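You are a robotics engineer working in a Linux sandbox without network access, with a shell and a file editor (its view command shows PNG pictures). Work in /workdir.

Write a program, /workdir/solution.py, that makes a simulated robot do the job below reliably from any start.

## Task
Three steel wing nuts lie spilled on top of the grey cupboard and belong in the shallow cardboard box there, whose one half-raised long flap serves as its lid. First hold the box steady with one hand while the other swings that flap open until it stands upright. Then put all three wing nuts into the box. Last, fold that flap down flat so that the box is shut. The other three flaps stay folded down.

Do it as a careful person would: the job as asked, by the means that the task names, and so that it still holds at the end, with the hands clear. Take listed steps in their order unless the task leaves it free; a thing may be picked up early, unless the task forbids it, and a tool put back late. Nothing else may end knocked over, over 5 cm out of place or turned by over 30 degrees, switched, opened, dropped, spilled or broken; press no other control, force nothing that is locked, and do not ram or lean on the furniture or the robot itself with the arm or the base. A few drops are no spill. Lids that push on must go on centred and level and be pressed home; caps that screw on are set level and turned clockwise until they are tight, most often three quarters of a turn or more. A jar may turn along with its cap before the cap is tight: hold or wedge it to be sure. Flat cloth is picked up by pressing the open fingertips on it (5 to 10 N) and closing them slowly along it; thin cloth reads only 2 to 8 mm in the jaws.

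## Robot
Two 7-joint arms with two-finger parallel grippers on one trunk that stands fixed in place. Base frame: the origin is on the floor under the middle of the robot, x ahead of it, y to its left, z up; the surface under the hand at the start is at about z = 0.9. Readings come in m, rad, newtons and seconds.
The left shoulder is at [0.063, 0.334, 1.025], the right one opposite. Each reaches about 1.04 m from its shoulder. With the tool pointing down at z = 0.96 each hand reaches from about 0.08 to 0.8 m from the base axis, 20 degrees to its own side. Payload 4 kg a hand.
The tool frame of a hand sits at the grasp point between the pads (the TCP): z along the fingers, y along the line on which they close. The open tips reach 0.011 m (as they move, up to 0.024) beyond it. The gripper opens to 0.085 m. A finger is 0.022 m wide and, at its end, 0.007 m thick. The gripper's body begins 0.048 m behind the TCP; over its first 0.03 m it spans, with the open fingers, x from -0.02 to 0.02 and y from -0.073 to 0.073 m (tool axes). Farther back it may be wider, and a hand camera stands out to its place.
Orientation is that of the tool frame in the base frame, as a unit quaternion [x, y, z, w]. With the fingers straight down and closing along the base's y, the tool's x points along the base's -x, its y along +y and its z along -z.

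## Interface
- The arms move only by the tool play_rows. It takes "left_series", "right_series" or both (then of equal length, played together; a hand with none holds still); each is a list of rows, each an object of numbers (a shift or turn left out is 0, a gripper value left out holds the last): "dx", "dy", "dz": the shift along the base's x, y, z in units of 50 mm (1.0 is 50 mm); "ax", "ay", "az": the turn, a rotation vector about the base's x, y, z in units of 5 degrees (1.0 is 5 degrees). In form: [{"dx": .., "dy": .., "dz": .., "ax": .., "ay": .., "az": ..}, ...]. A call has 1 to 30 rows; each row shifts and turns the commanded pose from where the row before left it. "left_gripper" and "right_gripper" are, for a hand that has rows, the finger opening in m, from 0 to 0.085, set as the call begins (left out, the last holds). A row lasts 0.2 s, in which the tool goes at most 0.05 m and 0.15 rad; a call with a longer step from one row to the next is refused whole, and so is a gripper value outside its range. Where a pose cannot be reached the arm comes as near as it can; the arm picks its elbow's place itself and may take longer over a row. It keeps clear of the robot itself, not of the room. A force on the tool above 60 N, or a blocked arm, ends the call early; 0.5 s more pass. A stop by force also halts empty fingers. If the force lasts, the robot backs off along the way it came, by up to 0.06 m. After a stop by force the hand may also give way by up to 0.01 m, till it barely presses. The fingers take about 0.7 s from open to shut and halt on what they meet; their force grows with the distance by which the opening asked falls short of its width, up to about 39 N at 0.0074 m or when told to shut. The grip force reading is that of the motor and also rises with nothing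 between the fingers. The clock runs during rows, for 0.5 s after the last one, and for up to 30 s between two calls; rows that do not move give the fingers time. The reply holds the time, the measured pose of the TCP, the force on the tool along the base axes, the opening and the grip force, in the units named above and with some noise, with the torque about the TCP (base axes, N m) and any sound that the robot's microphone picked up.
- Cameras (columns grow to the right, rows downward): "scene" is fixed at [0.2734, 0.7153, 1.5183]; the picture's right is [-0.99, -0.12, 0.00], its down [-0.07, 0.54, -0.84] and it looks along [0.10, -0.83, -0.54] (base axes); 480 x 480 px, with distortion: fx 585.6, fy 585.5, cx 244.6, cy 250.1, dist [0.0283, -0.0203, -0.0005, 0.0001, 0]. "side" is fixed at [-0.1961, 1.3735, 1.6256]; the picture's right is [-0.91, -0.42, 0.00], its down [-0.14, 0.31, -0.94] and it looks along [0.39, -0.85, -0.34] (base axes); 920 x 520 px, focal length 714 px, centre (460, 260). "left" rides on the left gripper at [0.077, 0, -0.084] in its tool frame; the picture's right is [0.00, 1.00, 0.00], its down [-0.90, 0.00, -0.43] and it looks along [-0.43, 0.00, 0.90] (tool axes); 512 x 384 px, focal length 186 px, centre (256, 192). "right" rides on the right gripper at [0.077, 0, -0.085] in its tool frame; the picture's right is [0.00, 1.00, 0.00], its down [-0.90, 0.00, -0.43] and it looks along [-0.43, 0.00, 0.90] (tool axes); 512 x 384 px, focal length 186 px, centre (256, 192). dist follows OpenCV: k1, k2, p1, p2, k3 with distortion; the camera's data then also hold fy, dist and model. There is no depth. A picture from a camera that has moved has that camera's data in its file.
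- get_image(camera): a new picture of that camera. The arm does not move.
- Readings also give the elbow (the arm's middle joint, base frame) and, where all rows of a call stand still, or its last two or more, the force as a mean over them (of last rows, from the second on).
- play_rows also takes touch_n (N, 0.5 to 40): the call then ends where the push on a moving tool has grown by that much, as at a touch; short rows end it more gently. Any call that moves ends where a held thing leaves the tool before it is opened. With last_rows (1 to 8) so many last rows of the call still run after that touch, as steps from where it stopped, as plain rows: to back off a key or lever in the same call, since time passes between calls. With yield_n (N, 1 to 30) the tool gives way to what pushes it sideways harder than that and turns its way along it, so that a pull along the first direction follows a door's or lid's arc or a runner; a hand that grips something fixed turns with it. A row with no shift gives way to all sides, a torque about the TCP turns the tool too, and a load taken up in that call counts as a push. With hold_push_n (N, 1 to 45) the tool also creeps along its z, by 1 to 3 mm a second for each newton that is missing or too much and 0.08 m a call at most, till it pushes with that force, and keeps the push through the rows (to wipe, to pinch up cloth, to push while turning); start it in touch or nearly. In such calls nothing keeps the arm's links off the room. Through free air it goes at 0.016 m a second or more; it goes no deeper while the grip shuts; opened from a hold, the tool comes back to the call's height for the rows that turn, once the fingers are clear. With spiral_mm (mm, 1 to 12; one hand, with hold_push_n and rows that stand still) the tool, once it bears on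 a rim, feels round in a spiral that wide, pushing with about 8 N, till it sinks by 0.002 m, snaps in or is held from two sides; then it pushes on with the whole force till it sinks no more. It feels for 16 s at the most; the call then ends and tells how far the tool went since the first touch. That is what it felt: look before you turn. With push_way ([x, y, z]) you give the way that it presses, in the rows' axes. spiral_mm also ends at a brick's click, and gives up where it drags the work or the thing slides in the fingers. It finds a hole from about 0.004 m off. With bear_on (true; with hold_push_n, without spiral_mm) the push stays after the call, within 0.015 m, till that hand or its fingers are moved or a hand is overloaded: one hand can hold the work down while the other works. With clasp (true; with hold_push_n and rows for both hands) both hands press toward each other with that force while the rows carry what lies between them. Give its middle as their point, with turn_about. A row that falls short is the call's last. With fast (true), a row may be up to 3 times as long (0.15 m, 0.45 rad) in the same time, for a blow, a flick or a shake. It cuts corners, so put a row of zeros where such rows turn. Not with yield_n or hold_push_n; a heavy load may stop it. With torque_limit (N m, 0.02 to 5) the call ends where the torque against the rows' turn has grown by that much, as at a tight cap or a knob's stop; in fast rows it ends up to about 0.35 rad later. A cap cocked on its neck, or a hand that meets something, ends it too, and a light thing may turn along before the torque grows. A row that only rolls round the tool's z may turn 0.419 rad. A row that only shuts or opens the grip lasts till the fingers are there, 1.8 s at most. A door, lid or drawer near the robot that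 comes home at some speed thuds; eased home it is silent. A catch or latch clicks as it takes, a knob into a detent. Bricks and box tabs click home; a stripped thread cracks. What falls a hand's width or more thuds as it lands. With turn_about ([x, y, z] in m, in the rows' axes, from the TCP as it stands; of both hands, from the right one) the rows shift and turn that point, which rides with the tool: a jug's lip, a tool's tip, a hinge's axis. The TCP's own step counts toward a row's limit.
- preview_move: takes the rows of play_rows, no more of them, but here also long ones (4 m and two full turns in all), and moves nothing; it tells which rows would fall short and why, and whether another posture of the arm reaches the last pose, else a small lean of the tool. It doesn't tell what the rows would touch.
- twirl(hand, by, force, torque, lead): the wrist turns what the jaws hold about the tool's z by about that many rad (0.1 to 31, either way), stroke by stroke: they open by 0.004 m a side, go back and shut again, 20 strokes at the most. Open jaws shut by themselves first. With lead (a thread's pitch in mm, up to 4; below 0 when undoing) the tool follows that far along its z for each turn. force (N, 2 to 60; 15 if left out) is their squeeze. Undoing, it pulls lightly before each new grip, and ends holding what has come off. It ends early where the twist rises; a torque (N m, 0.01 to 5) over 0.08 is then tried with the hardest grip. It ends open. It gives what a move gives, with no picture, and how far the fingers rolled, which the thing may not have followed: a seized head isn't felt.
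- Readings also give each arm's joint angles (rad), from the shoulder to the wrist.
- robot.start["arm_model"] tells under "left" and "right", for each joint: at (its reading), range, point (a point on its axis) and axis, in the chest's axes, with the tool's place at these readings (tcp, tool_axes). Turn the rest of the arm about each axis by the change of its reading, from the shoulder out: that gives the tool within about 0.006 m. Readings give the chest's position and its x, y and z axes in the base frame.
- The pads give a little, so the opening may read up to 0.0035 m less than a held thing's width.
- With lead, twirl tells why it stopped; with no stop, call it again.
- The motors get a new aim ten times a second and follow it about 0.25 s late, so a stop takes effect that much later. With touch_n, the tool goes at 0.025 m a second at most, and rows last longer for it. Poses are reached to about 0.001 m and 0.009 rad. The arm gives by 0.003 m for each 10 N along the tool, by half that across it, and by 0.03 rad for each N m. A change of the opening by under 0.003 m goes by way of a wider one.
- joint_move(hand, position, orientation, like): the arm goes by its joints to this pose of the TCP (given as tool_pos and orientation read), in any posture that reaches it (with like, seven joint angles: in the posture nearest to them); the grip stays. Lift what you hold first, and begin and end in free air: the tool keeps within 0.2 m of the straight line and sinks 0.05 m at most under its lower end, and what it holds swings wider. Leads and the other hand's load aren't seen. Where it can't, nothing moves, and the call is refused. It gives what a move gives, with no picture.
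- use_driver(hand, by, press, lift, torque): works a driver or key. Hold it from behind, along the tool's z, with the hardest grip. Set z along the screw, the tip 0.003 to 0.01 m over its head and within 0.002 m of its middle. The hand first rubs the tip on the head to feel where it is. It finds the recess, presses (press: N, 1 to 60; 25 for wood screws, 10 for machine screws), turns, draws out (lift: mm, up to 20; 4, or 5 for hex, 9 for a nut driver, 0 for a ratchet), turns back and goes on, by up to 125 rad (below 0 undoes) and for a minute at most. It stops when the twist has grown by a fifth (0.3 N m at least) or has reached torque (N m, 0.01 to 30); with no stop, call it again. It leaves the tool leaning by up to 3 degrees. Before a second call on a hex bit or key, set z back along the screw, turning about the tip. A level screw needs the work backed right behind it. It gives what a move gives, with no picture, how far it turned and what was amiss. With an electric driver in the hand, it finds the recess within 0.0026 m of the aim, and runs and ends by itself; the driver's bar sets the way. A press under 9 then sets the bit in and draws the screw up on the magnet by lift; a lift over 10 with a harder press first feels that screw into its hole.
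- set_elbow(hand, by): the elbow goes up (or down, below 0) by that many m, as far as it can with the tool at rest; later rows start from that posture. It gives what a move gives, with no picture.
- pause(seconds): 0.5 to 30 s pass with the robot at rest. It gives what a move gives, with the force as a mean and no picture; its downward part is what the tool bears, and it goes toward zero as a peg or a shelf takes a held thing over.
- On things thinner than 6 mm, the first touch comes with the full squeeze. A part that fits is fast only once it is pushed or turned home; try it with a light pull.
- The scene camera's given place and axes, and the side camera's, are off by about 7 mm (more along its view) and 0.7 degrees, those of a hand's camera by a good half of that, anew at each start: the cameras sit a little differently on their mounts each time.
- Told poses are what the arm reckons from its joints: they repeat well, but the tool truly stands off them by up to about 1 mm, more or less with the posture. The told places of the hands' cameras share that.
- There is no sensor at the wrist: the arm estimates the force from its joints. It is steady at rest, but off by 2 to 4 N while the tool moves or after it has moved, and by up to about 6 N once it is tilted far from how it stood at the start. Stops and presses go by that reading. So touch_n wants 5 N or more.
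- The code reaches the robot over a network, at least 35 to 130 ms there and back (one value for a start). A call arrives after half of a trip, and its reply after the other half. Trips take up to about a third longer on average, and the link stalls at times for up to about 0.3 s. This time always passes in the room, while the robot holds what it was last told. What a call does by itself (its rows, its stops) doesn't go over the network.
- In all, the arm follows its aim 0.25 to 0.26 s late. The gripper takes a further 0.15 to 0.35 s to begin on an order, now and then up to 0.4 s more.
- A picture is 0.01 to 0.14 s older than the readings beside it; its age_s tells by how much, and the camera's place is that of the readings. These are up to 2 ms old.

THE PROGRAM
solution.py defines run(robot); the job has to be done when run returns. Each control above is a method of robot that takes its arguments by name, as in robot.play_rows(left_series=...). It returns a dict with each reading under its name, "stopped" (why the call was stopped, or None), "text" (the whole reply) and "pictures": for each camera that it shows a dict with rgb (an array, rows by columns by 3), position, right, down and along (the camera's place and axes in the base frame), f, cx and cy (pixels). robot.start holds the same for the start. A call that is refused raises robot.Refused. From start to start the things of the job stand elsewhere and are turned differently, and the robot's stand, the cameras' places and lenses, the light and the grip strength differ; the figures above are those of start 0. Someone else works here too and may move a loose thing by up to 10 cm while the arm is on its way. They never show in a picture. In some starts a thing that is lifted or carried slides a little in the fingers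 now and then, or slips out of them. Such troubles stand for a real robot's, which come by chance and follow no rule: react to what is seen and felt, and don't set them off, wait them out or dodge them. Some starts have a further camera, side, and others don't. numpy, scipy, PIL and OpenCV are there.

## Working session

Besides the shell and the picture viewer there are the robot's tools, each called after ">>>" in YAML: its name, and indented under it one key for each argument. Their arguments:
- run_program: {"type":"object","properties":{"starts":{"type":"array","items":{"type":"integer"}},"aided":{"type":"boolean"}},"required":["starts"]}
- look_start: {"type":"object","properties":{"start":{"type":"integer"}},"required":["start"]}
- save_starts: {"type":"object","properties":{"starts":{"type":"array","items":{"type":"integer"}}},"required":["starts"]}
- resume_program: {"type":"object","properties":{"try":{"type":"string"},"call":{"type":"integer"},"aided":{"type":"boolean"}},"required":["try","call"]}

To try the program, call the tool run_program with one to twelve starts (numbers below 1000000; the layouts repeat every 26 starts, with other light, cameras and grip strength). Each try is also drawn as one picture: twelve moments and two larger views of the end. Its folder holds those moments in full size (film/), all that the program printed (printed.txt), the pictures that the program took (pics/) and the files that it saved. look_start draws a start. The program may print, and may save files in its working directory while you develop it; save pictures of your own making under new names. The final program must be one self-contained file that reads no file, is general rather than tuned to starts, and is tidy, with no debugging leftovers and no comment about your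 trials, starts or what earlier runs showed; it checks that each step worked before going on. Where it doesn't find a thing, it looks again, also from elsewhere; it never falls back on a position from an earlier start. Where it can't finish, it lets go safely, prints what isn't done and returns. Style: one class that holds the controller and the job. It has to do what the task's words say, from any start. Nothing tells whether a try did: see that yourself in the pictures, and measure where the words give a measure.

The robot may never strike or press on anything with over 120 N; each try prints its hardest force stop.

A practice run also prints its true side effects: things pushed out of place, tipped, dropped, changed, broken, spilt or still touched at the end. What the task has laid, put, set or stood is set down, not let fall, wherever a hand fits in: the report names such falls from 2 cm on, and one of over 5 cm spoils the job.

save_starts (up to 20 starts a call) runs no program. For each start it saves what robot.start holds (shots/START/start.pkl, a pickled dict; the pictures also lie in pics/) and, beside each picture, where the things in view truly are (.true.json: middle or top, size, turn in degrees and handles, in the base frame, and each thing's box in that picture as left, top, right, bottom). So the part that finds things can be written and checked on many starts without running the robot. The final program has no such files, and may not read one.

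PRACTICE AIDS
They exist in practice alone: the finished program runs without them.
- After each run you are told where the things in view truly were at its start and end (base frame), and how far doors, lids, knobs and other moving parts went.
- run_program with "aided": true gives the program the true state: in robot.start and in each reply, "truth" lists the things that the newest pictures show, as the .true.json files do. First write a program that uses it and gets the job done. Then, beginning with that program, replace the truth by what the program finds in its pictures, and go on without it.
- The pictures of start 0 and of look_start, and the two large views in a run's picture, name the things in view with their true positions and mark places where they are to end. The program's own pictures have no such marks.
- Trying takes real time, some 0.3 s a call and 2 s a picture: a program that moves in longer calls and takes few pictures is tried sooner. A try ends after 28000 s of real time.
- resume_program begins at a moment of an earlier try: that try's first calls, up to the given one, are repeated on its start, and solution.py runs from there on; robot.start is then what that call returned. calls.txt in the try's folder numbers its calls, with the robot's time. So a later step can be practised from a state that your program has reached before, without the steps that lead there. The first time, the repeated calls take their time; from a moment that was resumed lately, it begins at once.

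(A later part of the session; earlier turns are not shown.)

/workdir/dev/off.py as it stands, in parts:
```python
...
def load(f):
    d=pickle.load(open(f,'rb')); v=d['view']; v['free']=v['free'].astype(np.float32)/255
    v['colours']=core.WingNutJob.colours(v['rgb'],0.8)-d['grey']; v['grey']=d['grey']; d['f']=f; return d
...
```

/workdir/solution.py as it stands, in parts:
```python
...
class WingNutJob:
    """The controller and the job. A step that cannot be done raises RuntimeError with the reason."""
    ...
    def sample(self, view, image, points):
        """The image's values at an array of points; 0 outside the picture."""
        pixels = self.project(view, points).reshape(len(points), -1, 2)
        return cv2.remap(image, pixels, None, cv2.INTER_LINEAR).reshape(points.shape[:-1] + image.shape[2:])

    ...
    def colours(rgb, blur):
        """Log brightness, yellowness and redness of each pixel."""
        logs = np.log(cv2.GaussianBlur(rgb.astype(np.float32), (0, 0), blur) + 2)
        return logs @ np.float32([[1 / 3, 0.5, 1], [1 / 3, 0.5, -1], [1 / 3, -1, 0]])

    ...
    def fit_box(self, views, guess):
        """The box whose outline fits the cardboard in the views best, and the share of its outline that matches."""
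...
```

View /workdir/runs/024_start5201/film.png

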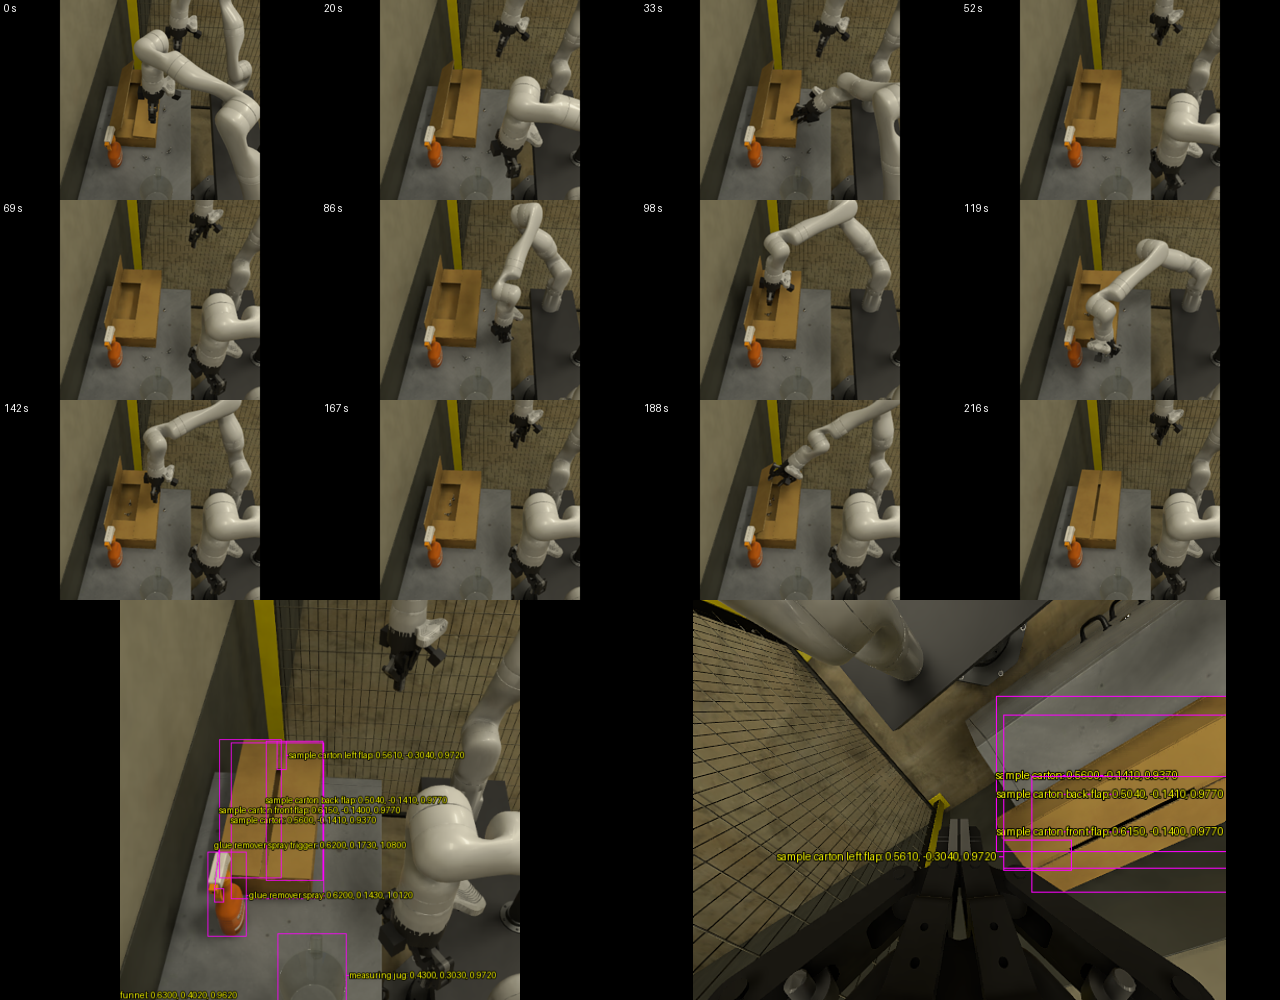

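```bash
cd /workdir/runs && python3 - <<'E'
import glob,re
for d in sorted(glob.glob('024_*')):
    rows=[l.split() for l in open(d+'/calls.txt')]
    t=0;out=[]
    for r in rows:
        dt=float(r[1])-t;t=float(r[1])
        k=r[3]
        out.append('I' if k=='get_image' else ('J' if k=='joint_move' else '%.1f'%dt))
    print(d,len(rows));print('  ',' '.join(out))
E
```

```text
024_start5201 119
   3.0 J 3.0 I I 2.4 I I 2.3 I 1.8 I I 2.4 4.4 I 1.4 2.8 1.5 2.2 2.3 1.5 3.7 1.1 1.8 I 2.6 I 2.2 4.1 J 3.1 I I 2.4 I I 2.4 I 1.6 I I 4.9 2.2 3.8 I 3.0 I 2.1 1.2 1.9 2.2 1.2 2.6 I 2.1 2.7 2.0 1.6 1.0 I 3.6 2.7 4.8 I 1.4 1.1 2.0 2.2 1.3 4.7 I 2.0 2.8 1.9 1.8 1.0 I 3.7 J 2.4 I 2.4 1.1 2.2 2.2 1.2 2.1 I 2.0 2.8 2.2 1.6 1.5 I 4.0 2.7 I 2.5 I 4.5 3.8 0.8 2.1 4.2 1.1 3.6 I 1.8 I 2.8 4.7 5.3 1.4 2.8 I 2.0 I 2.1
024_start5205 115
   2.4 J 2.2 I I 2.4 I I 2.4 I 2.3 I I 3.1 3.8 I 1.4 3.3 1.6 2.6 3.0 1.6 3.7 1.1 1.8 I 2.0 I 1.5 3.5 J 2.4 I I 2.4 I I 2.4 I 1.7 I I 4.6 3.4 I 1.3 1.2 2.2 2.2 1.2 3.2 I 2.0 2.8 1.9 1.6 1.1 I 4.8 2.0 3.9 I 2.1 1.0 2.2 2.0 1.1 2.5 I 2.1 2.8 1.9 1.6 1.0 I 3.7 3.3 I 2.2 1.1 2.0 2.2 1.2 2.2 I 2.0 2.8 2.0 1.5 1.4 I 4.2 3.0 I 1.8 I 4.4 3.8 0.8 1.9 4.1 1.2 3.6 I 2.0 I 2.1 4.0 6.1 1.4 2.3 I 1.8 I 2.2
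024_start5207 118
   3.2 J 2.3 I I 2.4 I I 2.4 I 2.4 I I 2.2 4.4 I 2.1 2.9 1.6 2.0 2.0 1.6 3.5 1.2 1.9 I 2.5 I 1.5 4.0 2.4 I I 1.7 I I 1.6 I 2.4 I I 5.0 3.2 I 2.4 1.2 2.0 2.2 1.1 2.7 I 2.0 2.9 2.0 1.5 1.9 I 4.4 2.7 4.0 I 1.4 1.2 2.1 2.2 1.2 3.0 I 2.1 2.7 2.0 1.6 1.0 I 4.6 J 1.9 6.1 I 2.1 1.1 2.0 2.2 1.1 6.7 1.4 I 2.0 2.8 1.9 1.8 0.9 I 4.0 J 2.0 I 1.8 I 3.6 4.0 0.8 1.9 4.2 1.1 3.6 I 2.0 I 2.9 4.7 5.4 1.3 2.8 I 1.8 I 2.0
024_start5209 116
   3.0 J 2.4 I I 2.4 I I 2.4 I 1.8 I I 2.5 4.3 I 2.2 3.5 1.6 2.5 2.2 2.0 3.7 1.2 1.9 I 2.6 I 1.6 4.0 J 3.2 I I 2.4 I I 2.4 I 2.4 I I 5.3 3.2 I 2.3 1.2 2.1 2.2 1.3 4.7 I 2.2 2.8 2.0 1.6 1.0 I 4.2 2.8 4.5 I 2.6 2.0 2.2 2.2 2.0 3.4 I 2.3 3.2 2.1 1.6 1.2 I 3.5 J 2.2 I 1.7 1.2 2.2 2.2 1.3 2.1 I 2.1 2.8 2.0 1.6 1.4 I 3.3 2.0 I 2.6 I 4.5 3.8 0.8 2.3 4.1 1.2 3.7 I 1.9 I 2.9 3.9 6.4 2.2 2.6 I 1.9 I 2.3
024_start5210 114
   3.2 J J 2.9 I I 2.3 I I 1.7 I 1.6 I I 3.0 4.0 I 1.4 3.1 1.5 2.0 3.0 1.5 3.9 1.2 1.9 I 2.0 I 1.4 3.9 3.1 I I 2.3 I I 2.3 I 1.7 I I 4.6 2.8 I 2.0 1.2 2.1 2.2 1.1 2.6 I 2.2 2.8 2.0 1.5 1.0 I 3.6 2.8 I 2.0 1.2 2.1 2.1 1.2 1.8 I 2.0 2.8 1.9 1.7 1.0 I 4.2 2.3 I 1.3 1.3 1.9 2.0 1.1 2.4 I 2.0 2.7 2.2 1.5 1.0 I 3.7 2.7 I 2.5 I 4.4 3.8 0.7 2.1 3.9 1.2 3.5 I 1.9 I 2.8 3.9 6.2 2.1 2.6 I 1.7 I 2.2
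024_start5213 119
   2.9 J 3.0 I I 2.4 I I 2.4 I 2.4 I I 2.5 4.4 I 1.5 3.1 1.6 2.5 2.2 1.6 3.5 1.4 3.8 I 3.2 I 2.3 3.4 J 2.5 I I 2.3 I I 2.4 I 2.4 I I 4.3 2.0 3.8 I 1.7 1.3 2.7 2.2 1.2 3.7 I 2.1 3.0 2.1 1.6 1.5 I 4.1 J 2.0 4.1 I 2.4 1.2 2.8 2.2 1.4 4.8 I 2.0 2.8 2.1 1.7 1.4 I 4.9 J 3.0 I 1.6 1.2 2.0 2.3 1.9 4.5 I 2.1 2.9 2.2 1.6 1.0 I 4.5 J 2.2 I 2.4 I 3.9 4.1 1.5 2.1 3.8 1.4 5.2 I 2.5 I 2.1 4.0 6.1 1.5 2.5 I 2.6 I 2.3
024_start5215 115
   3.0 J 2.9 I I 2.6 I I 2.3 I 2.4 I I 2.2 4.3 I 2.2 3.2 1.6 2.0 2.0 1.6 3.6 1.2 1.7 I 1.8 I 1.6 3.4 3.1 I I 2.4 I I 2.4 I 2.4 I I 4.3 2.3 2.8 I 2.7 2.0 2.1 2.2 1.3 2.4 I 2.0 2.9 2.0 1.7 1.0 I 4.6 2.2 4.1 I 1.5 1.7 2.0 2.1 1.2 3.0 I 2.0 2.7 2.0 1.6 1.7 I 4.6 4.1 I 1.4 1.1 2.0 2.2 1.1 3.3 I 2.0 3.1 2.1 1.6 1.4 I 4.2 2.8 I 1.8 I 4.5 3.7 0.8 2.2 4.1 1.1 3.6 I 2.0 I 2.1 3.9 6.3 1.3 2.4 I 1.9 I 2.0
024_start5217 119
   3.2 J J 3.0 I I 2.4 I I 1.7 I 2.5 I I 3.1 4.5 I 1.5 3.0 1.6 2.5 2.2 2.4 3.7 1.4 1.9 I 2.0 I 1.7 3.6 J 2.4 I I 2.4 I I 2.4 I 2.5 I I 4.8 2.6 I 2.3 1.2 2.0 2.3 1.2 2.0 I 2.0 2.8 2.0 1.7 1.0 I 4.2 4.8 I 1.4 1.2 2.0 2.2 1.2 6.1 I 2.0 2.9 2.0 1.6 1.2 I 4.0 J 2.1 7.4 1.6 I 6.0 1.9 2.0 2.4 1.2 5.3 I 2.1 2.9 1.8 2.3 1.1 I 4.7 J 2.7 I 1.9 I 3.7 4.2 0.8 2.9 4.2 1.2 3.7 I 1.8 I 2.1 4.0 6.2 1.5 2.8 I 2.6 I 2.2
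024_start5219 113
   3.0 3.1 I I 2.4 I I 1.8 I 2.4 I I 2.2 4.2 I 1.5 2.7 1.6 2.5 2.5 1.7 3.7 1.2 2.6 I 1.9 I 1.5 3.8 3.2 I I 2.4 I I 2.3 I 2.3 I I 4.7 2.2 3.0 I 1.6 1.2 2.2 2.2 1.2 2.8 I 2.2 2.8 2.0 1.6 1.0 I 4.5 2.0 I 2.0 1.2 2.0 2.2 1.4 2.6 I 2.1 2.8 2.0 1.6 1.0 I 4.7 2.8 I 2.6 1.2 2.0 2.2 1.2 2.4 I 2.1 2.6 2.2 1.6 1.0 I 3.8 2.9 I 2.6 I 3.7 4.0 1.5 2.0 4.0 1.2 3.6 I 1.8 I 2.1 4.0 6.2 1.4 2.9 I 1.9 I 2.4
024_start5222 116
   3.2 J J 2.9 I I 2.4 I I 2.4 I 2.3 I I 2.5 3.5 I 1.4 2.8 1.6 2.0 2.2 1.7 3.5 1.9 2.3 I 2.5 I 1.5 4.0 2.5 I I 2.4 I I 2.3 I 2.4 I I 4.9 2.1 4.5 I 2.8 1.1 2.0 2.2 1.1 3.8 I 2.2 3.0 2.0 1.7 1.0 I 4.1 3.1 I 1.5 1.2 1.9 2.2 1.2 4.4 I 2.1 2.7 2.0 1.6 1.1 I 4.2 J 2.1 I 1.4 1.1 2.0 2.0 1.1 2.6 I 2.0 2.8 1.9 1.7 1.0 I 3.9 2.2 I 3.6 I 3.7 3.7 0.7 2.0 3.7 1.1 3.9 I 2.3 I 2.1 3.9 6.4 1.4 2.3 I 2.5 I 2.0
024_start5224 115
   2.4 J 2.4 I I 2.4 I I 2.4 I 2.4 I I 3.0 4.6 I 1.6 3.0 1.6 2.1 3.0 1.6 3.9 1.2 1.8 I 2.0 I 2.3 3.6 J 2.4 I I 2.4 I I 2.4 I 2.6 I I 4.1 2.3 I 2.1 1.3 2.1 2.2 1.3 2.2 I 2.3 2.8 2.1 1.7 1.1 I 4.2 2.0 3.9 I 2.1 1.3 2.0 2.2 1.3 2.5 I 2.1 2.8 2.3 1.6 1.0 I 3.5 3.9 I 2.1 1.3 2.2 2.2 1.3 3.0 I 2.1 2.8 2.1 1.6 1.0 I 4.0 2.2 I 1.9 I 3.7 4.0 0.9 2.2 4.2 1.2 3.7 I 2.6 I 2.9 4.7 6.6 1.4 2.7 I 1.9 I 2.2
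024_start5225 117
   3.1 J J 2.9 I I 2.3 I I 2.3 I 1.5 I I 3.0 3.9 I 2.1 3.1 1.6 1.9 2.2 2.3 3.6 1.3 1.9 I 1.9 I 1.4 3.6 J 3.1 I I 2.3 I I 1.8 I 2.3 I I 4.8 1.7 I 2.3 1.1 2.0 2.1 1.2 3.2 I 2.1 2.8 1.9 1.6 1.5 I 4.5 3.2 I 1.5 1.1 2.9 2.2 1.1 3.8 I 2.0 2.7 2.0 1.5 1.1 I 3.8 2.7 4.0 I 1.5 1.9 1.9 2.2 1.1 2.8 I 2.0 2.7 2.0 1.6 1.0 I 4.0 J 2.1 I 1.8 I 3.7 3.9 0.8 1.9 4.1 1.2 3.5 I 1.7 I 2.8 4.6 5.7 1.3 2.8 I 1.9 I 2.1
```

```bash
cd /workdir/runs/024_start5201 && ls film; cat pics/005_left.json; python3 - <<'E'
import cv2,glob,numpy as np
fs=sorted(f for f in glob.glob('film/*scene*') )
print(fs)
E
```

```text
00_0s.png
01_20s.png
02_33s.png
03_52s.png
04_69s.png
05_86s.png
06_98s.png
07_119s.png
08_142s.png
09_167s.png
10_188s.png
11_216s.png
{"position": [0.2693, 0.0415, 1.2705], "right": [-0.0002, 1.0, 0.002], "down": [0.8107, -0.001, 0.5855], "along": [0.5855, 0.0018, -0.8107], "f": 185.9, "cx": 256.0, "cy": 192.0, "age_s": 0.047}[]
```

```bash
cd /workdir/runs/024_start5201 && python3 - <<'E'
import cv2,glob,numpy as np
fs=sorted(glob.glob('film/*.png'))
ims=[cv2.imread(f) for f in fs]
print(ims[0].shape)
crops=[]
for f,im in zip(fs,ims):
    c=cv2.resize(im[270:390,90:270],None,fx=2,fy=2,interpolation=cv2.INTER_CUBIC)
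    cv2.putText(c,f[5:-4],(5,15),0,0.5,(255,255,255),1)
    cv2.line(c,(0,170),(360,170),(0,255,0),1)
    crops.append(c)
g=np.vstack([np.hstack(crops[i:i+4]) for i in (0,4,8)])
cv2.imwrite('/workdir/dev/shift5201.png',g)
E
```

```text
(400, 640, 3)
```

View /workdir/dev/shift5201.png

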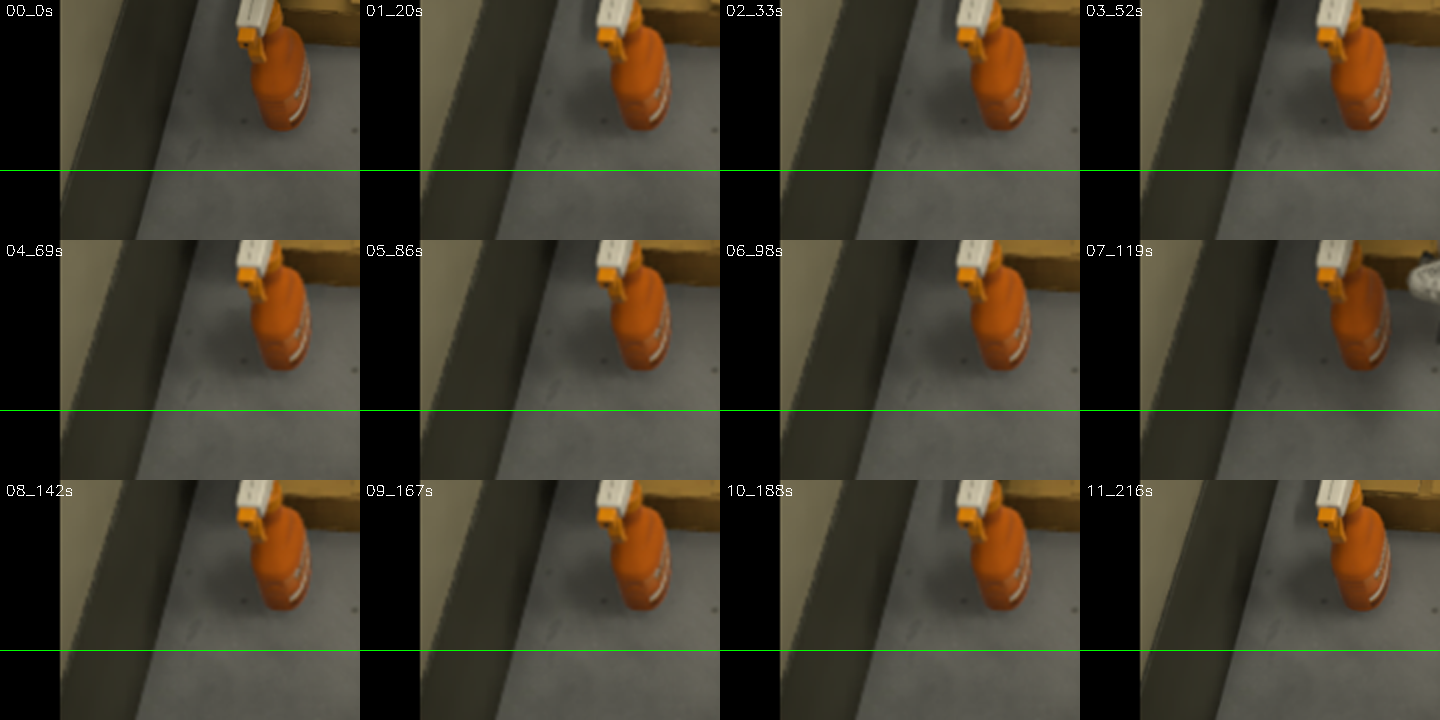

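```bash
cd /workdir && python3 - <<'E'
import json,glob,cv2,numpy as np,sys
sys.path.insert(0,'.')
import solution as S
d='runs/024_start5201/pics/'
J=S.WingNutJob.__new__(S.WingNutJob)
def view(n,grey):
    v={k:(np.array(x) if isinstance(x,list) else x) for k,x in json.load(open(d+n+'.json')).items()}
    v['rgb']=cv2.imread(d+n+'.png')[...,::-1].copy()
    v['colours']=J.colours(v['rgb'],0.8)-grey
    free=np.ones(v['rgb'].shape[:2],np.float32); free[v['rgb'].max(2)<35]=0
    v['free']=cv2.erode(free,np.ones((5,5)))
    return v
v0=view('000_right',0)
top=np.stack(np.meshgrid(np.arange(0.35,0.65,0.01),np.arange(-0.25,0.3,0.01),0.9),-1)[:,:,0]
seen=J.sample(v0,J.colours(v0['rgb'],1),top).reshape(-1,3)
seen=seen[(seen[:,1]<0.3)&(seen[:,0]>np.percentile(seen[:,0],90)-0.7)]
grey=np.median(seen,0)
for n,lid in (('006_right',45),('019_right',45),('032_right',0),('035_right',0),('043_right',0),('046_right',0),('135_right',0),('137_right',0)):
    v=view(n,grey); b,m=J.fit_box([v],np.array([0.56,-0.145,0,lid*S.DEG]))
    print(n,b[:2].round(4),(b[2:]/S.DEG).round(1),round(float(m),2),v['position'].round(3))
ims=[cv2.imread(d+n+'.png') for n in ('019_right','032_right','035_right','043_right')]
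cv2.imwrite('dev/hold5201.png',np.vstack([np.hstack(ims[:2]),np.hstack(ims[2:])]))
E
rm -rf __pycache__
```

```text
006_right [ 0.5585 -0.146 ] [ 0.4 44.4] 0.98 [ 0.27  -0.25   1.271]
019_right [ 0.5585 -0.148 ] [ 0.4 44.7] 0.89 [ 0.272 -0.251  1.27 ]
032_right [ 0.5572 -0.1467] [ 0.4 -0.3] 0.99 [ 0.506 -0.194  1.197]
035_right [ 0.5616 -0.1487] [-0.7  1.3] 0.76 [ 0.294 -0.194  1.234]
043_right [ 0.5572 -0.1466] [0.7 2. ] 0.98 [ 0.286 -0.269  1.27 ]
046_right [ 0.5577 -0.1481] [ 0.6 -1. ] 1.0 [ 0.418 -0.214  1.262]
135_right [ 0.5271 -0.1394] [ 1.4 20.6] 0.96 [ 0.507 -0.188  1.198]
137_right [ 0.5582 -0.1396] [ 0.7 52.2] 0.99 [ 0.293 -0.19   1.234]
```

View /workdir/dev/hold5201.png

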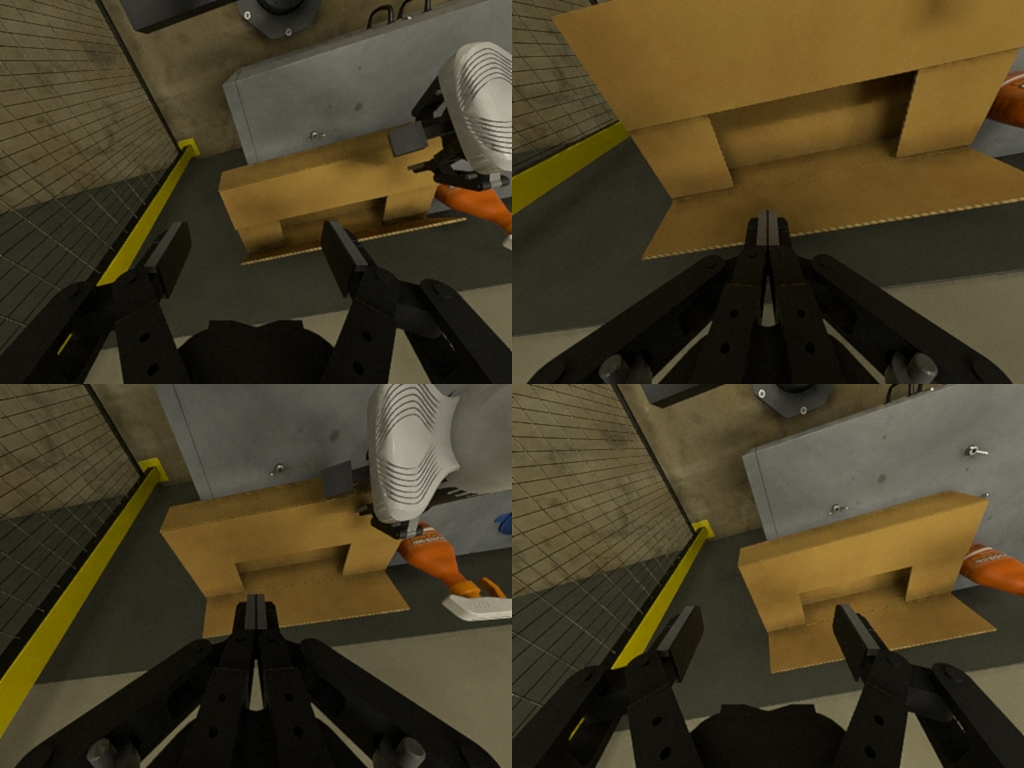

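```bash
cd /workdir && python3 -B - <<'E'
import json,glob,cv2,numpy as np,sys,os
sys.path.insert(0,'.')
import solution as S
d='runs/024_start5201/pics/'
J=S.WingNutJob.__new__(S.WingNutJob)
def view(n,grey):
    v={k:(np.array(x) if isinstance(x,list) else x) for k,x in json.load(open(d+n+'.json')).items()}
    v['rgb']=cv2.imread(d+n+'.png')[...,::-1].copy()
    v['colours']=J.colours(v['rgb'],0.8)-grey
    free=np.ones(v['rgb'].shape[:2],np.float32); free[v['rgb'].max(2)<35]=0
    v['free']=cv2.erode(free,np.ones((5,5)))
    return v
v0=view('000_right',0)
top=np.stack(np.meshgrid(np.arange(0.35,0.65,0.01),np.arange(-0.25,0.3,0.01),0.9),-1)[:,:,0]
seen=J.sample(v0,J.colours(v0['rgb'],1),top).reshape(-1,3)
seen=seen[(seen[:,1]<0.3)&(seen[:,0]>np.percentile(seen[:,0],90)-0.7)]
grey=np.median(seen,0)
for f in sorted(glob.glob(d+'*_right.png')):
    n=os.path.basename(f)[:-4]
    if int(n[:3])<43: continue
    v=view(n,grey); b,m=J.fit_box([v],np.array([0.56,-0.145,0,0]))
    print(n,b[:2].round(4),(b[2:]/S.DEG).round(1),round(float(m),2),v['position'].round(3))
ims=[cv2.imread(f'runs/024_start5201/film/{n}.png') for n in ('05_86s','06_98s','07_119s','08_142s')]
cv2.imwrite('dev/hold5201.png',np.vstack([np.hstack(ims[:2]),np.hstack(ims[2:])]))
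E
```

```text
043_right [ 0.5572 -0.1466] [0.7 2. ] 0.98 [ 0.286 -0.269  1.27 ]
046_right [ 0.5577 -0.1481] [ 0.6 -1. ] 1.0 [ 0.418 -0.214  1.262]
052_right [ 0.5584 -0.1462] [ 0.7 -0.5] 0.98 [ 0.283 -0.099  1.27 ]
058_right [ 0.5587 -0.1446] [  0.3 -18.3] 1.0 [0.318 0.113 1.069]
060_right [ 0.5602 -0.1458] [  0.5 -20. ] 1.0 [ 0.277 -0.031  1.07 ]
069_right [ 0.5582 -0.1464] [0.7 1.5] 0.96 [ 0.417 -0.112  1.095]
077_right [ 0.5581 -0.1353] [-0.  0.] 0.99 [ 0.516 -0.142  1.117]
082_right [ 0.5626 -0.1377] [  0.9 -20.1] 0.97 [0.499 0.198 1.069]
091_right [ 0.5582 -0.1383] [0.6 2.2] 0.98 [ 0.418 -0.17   1.095]
099_right [ 0.558  -0.1348] [-0.   0.1] 0.99 [ 0.518 -0.142  1.116]
104_right [ 0.5586 -0.1382] [0.7 3.6] 0.98 [ 0.388 -0.142  1.104]
112_right [ 0.558  -0.1392] [  0.6 -19.6] 0.97 [ 0.431 -0.165  1.11 ]
119_right [ 0.5583 -0.1357] [ 0.  -0.2] 0.99 [ 0.517 -0.141  1.118]
123_right [ 0.5585 -0.1402] [1.  0.7] 0.99 [ 0.292 -0.196  1.234]
125_right [ 0.5574 -0.1394] [0.6 0. ] 0.99 [ 0.506 -0.194  1.198]
135_right [ 0.5271 -0.1394] [ 1.4 20.6] 0.96 [ 0.507 -0.188  1.198]
137_right [ 0.5582 -0.1396] [ 0.7 52.2] 0.99 [ 0.293 -0.19   1.234]
144_right [ 0.5577 -0.1398] [ 0.6 91.7] 1.0 [ 0.507 -0.189  1.197]
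147_right [ 0.5583 -0.1398] [ 0.7 53.1] 0.99 [ 0.295 -0.19   1.234]
```

View /workdir/dev/hold5201.png

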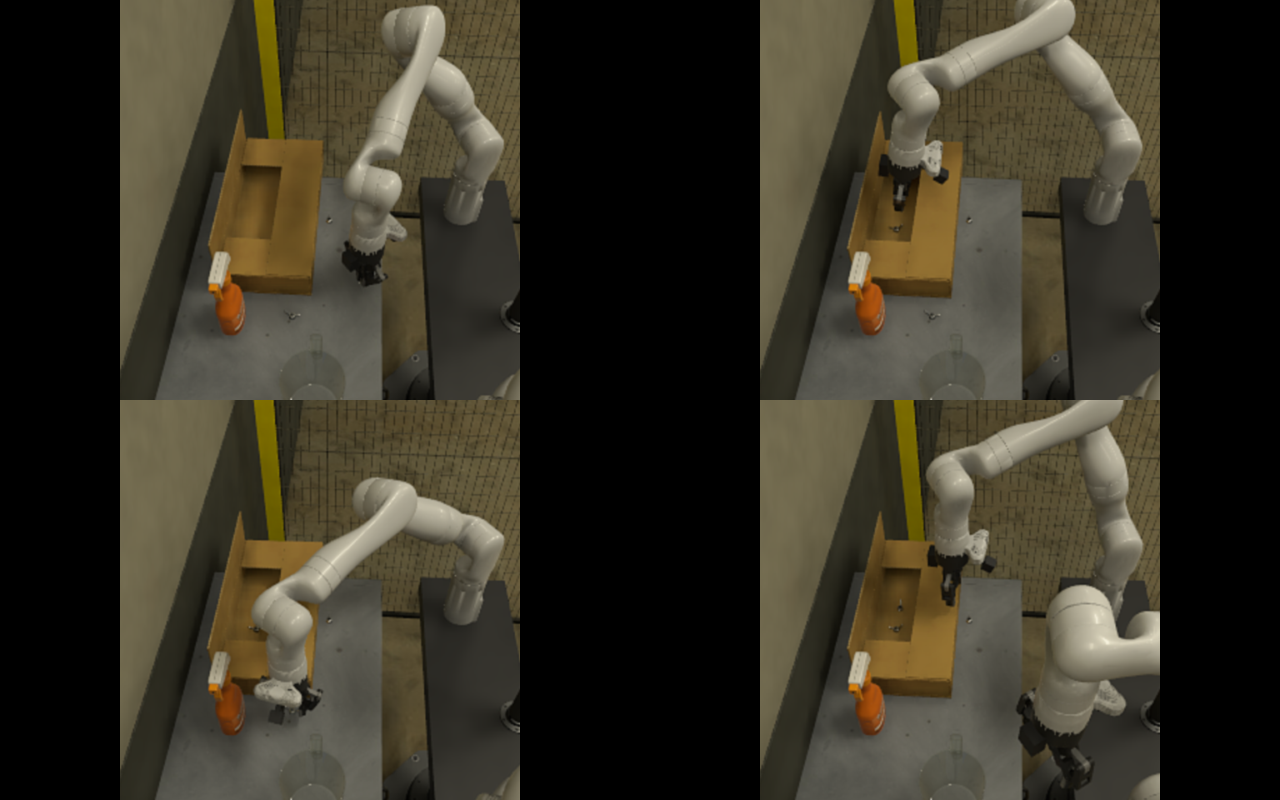

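```bash
cd /workdir && python3 -B - <<'E'
import cv2,numpy as np,json
d='runs/024_start5201/pics/'
ns=('069_right','077_right','091_right','099_right')
ims=[cv2.imread(d+n+'.png') for n in ns]
for n in ns: print(n,open(d+n+'.json').read())
cv2.imwrite('dev/place5201.png',np.vstack([np.hstack(ims[:2]),np.hstack(ims[2:])]))
E
```

```text
069_right {"position": [0.4167, -0.1116, 1.0953], "right": [-0.0089, 1.0, -0.0005], "down": [0.8119, 0.0075, 0.5839], "along": [0.5837, 0.0048, -0.8119], "f": 185.9, "cx": 256.0, "cy": 192.0, "age_s": 0.053}
077_right {"position": [0.5159, -0.1421, 1.1173], "right": [0.1989, 0.979, 0.046], "down": [0.7783, -0.1862, 0.5997], "along": [0.5956, -0.0834, -0.7989], "f": 185.9, "cx": 256.0, "cy": 192.0, "age_s": 0.021}
091_right {"position": [0.4178, -0.1704, 1.0951], "right": [0.0019, 1.0, 0.0018], "down": [0.8157, -0.0026, 0.5784], "along": [0.5784, 0.0004, -0.8157], "f": 185.9, "cx": 256.0, "cy": 192.0, "age_s": 0.051}
099_right {"position": [0.5175, -0.1415, 1.1163], "right": [0.1947, 0.98, 0.0397], "down": [0.7806, -0.1794, 0.5988], "along": [0.594, -0.0855, -0.7999], "f": 185.9, "cx": 256.0, "cy": 192.0, "age_s": 0.036}
```

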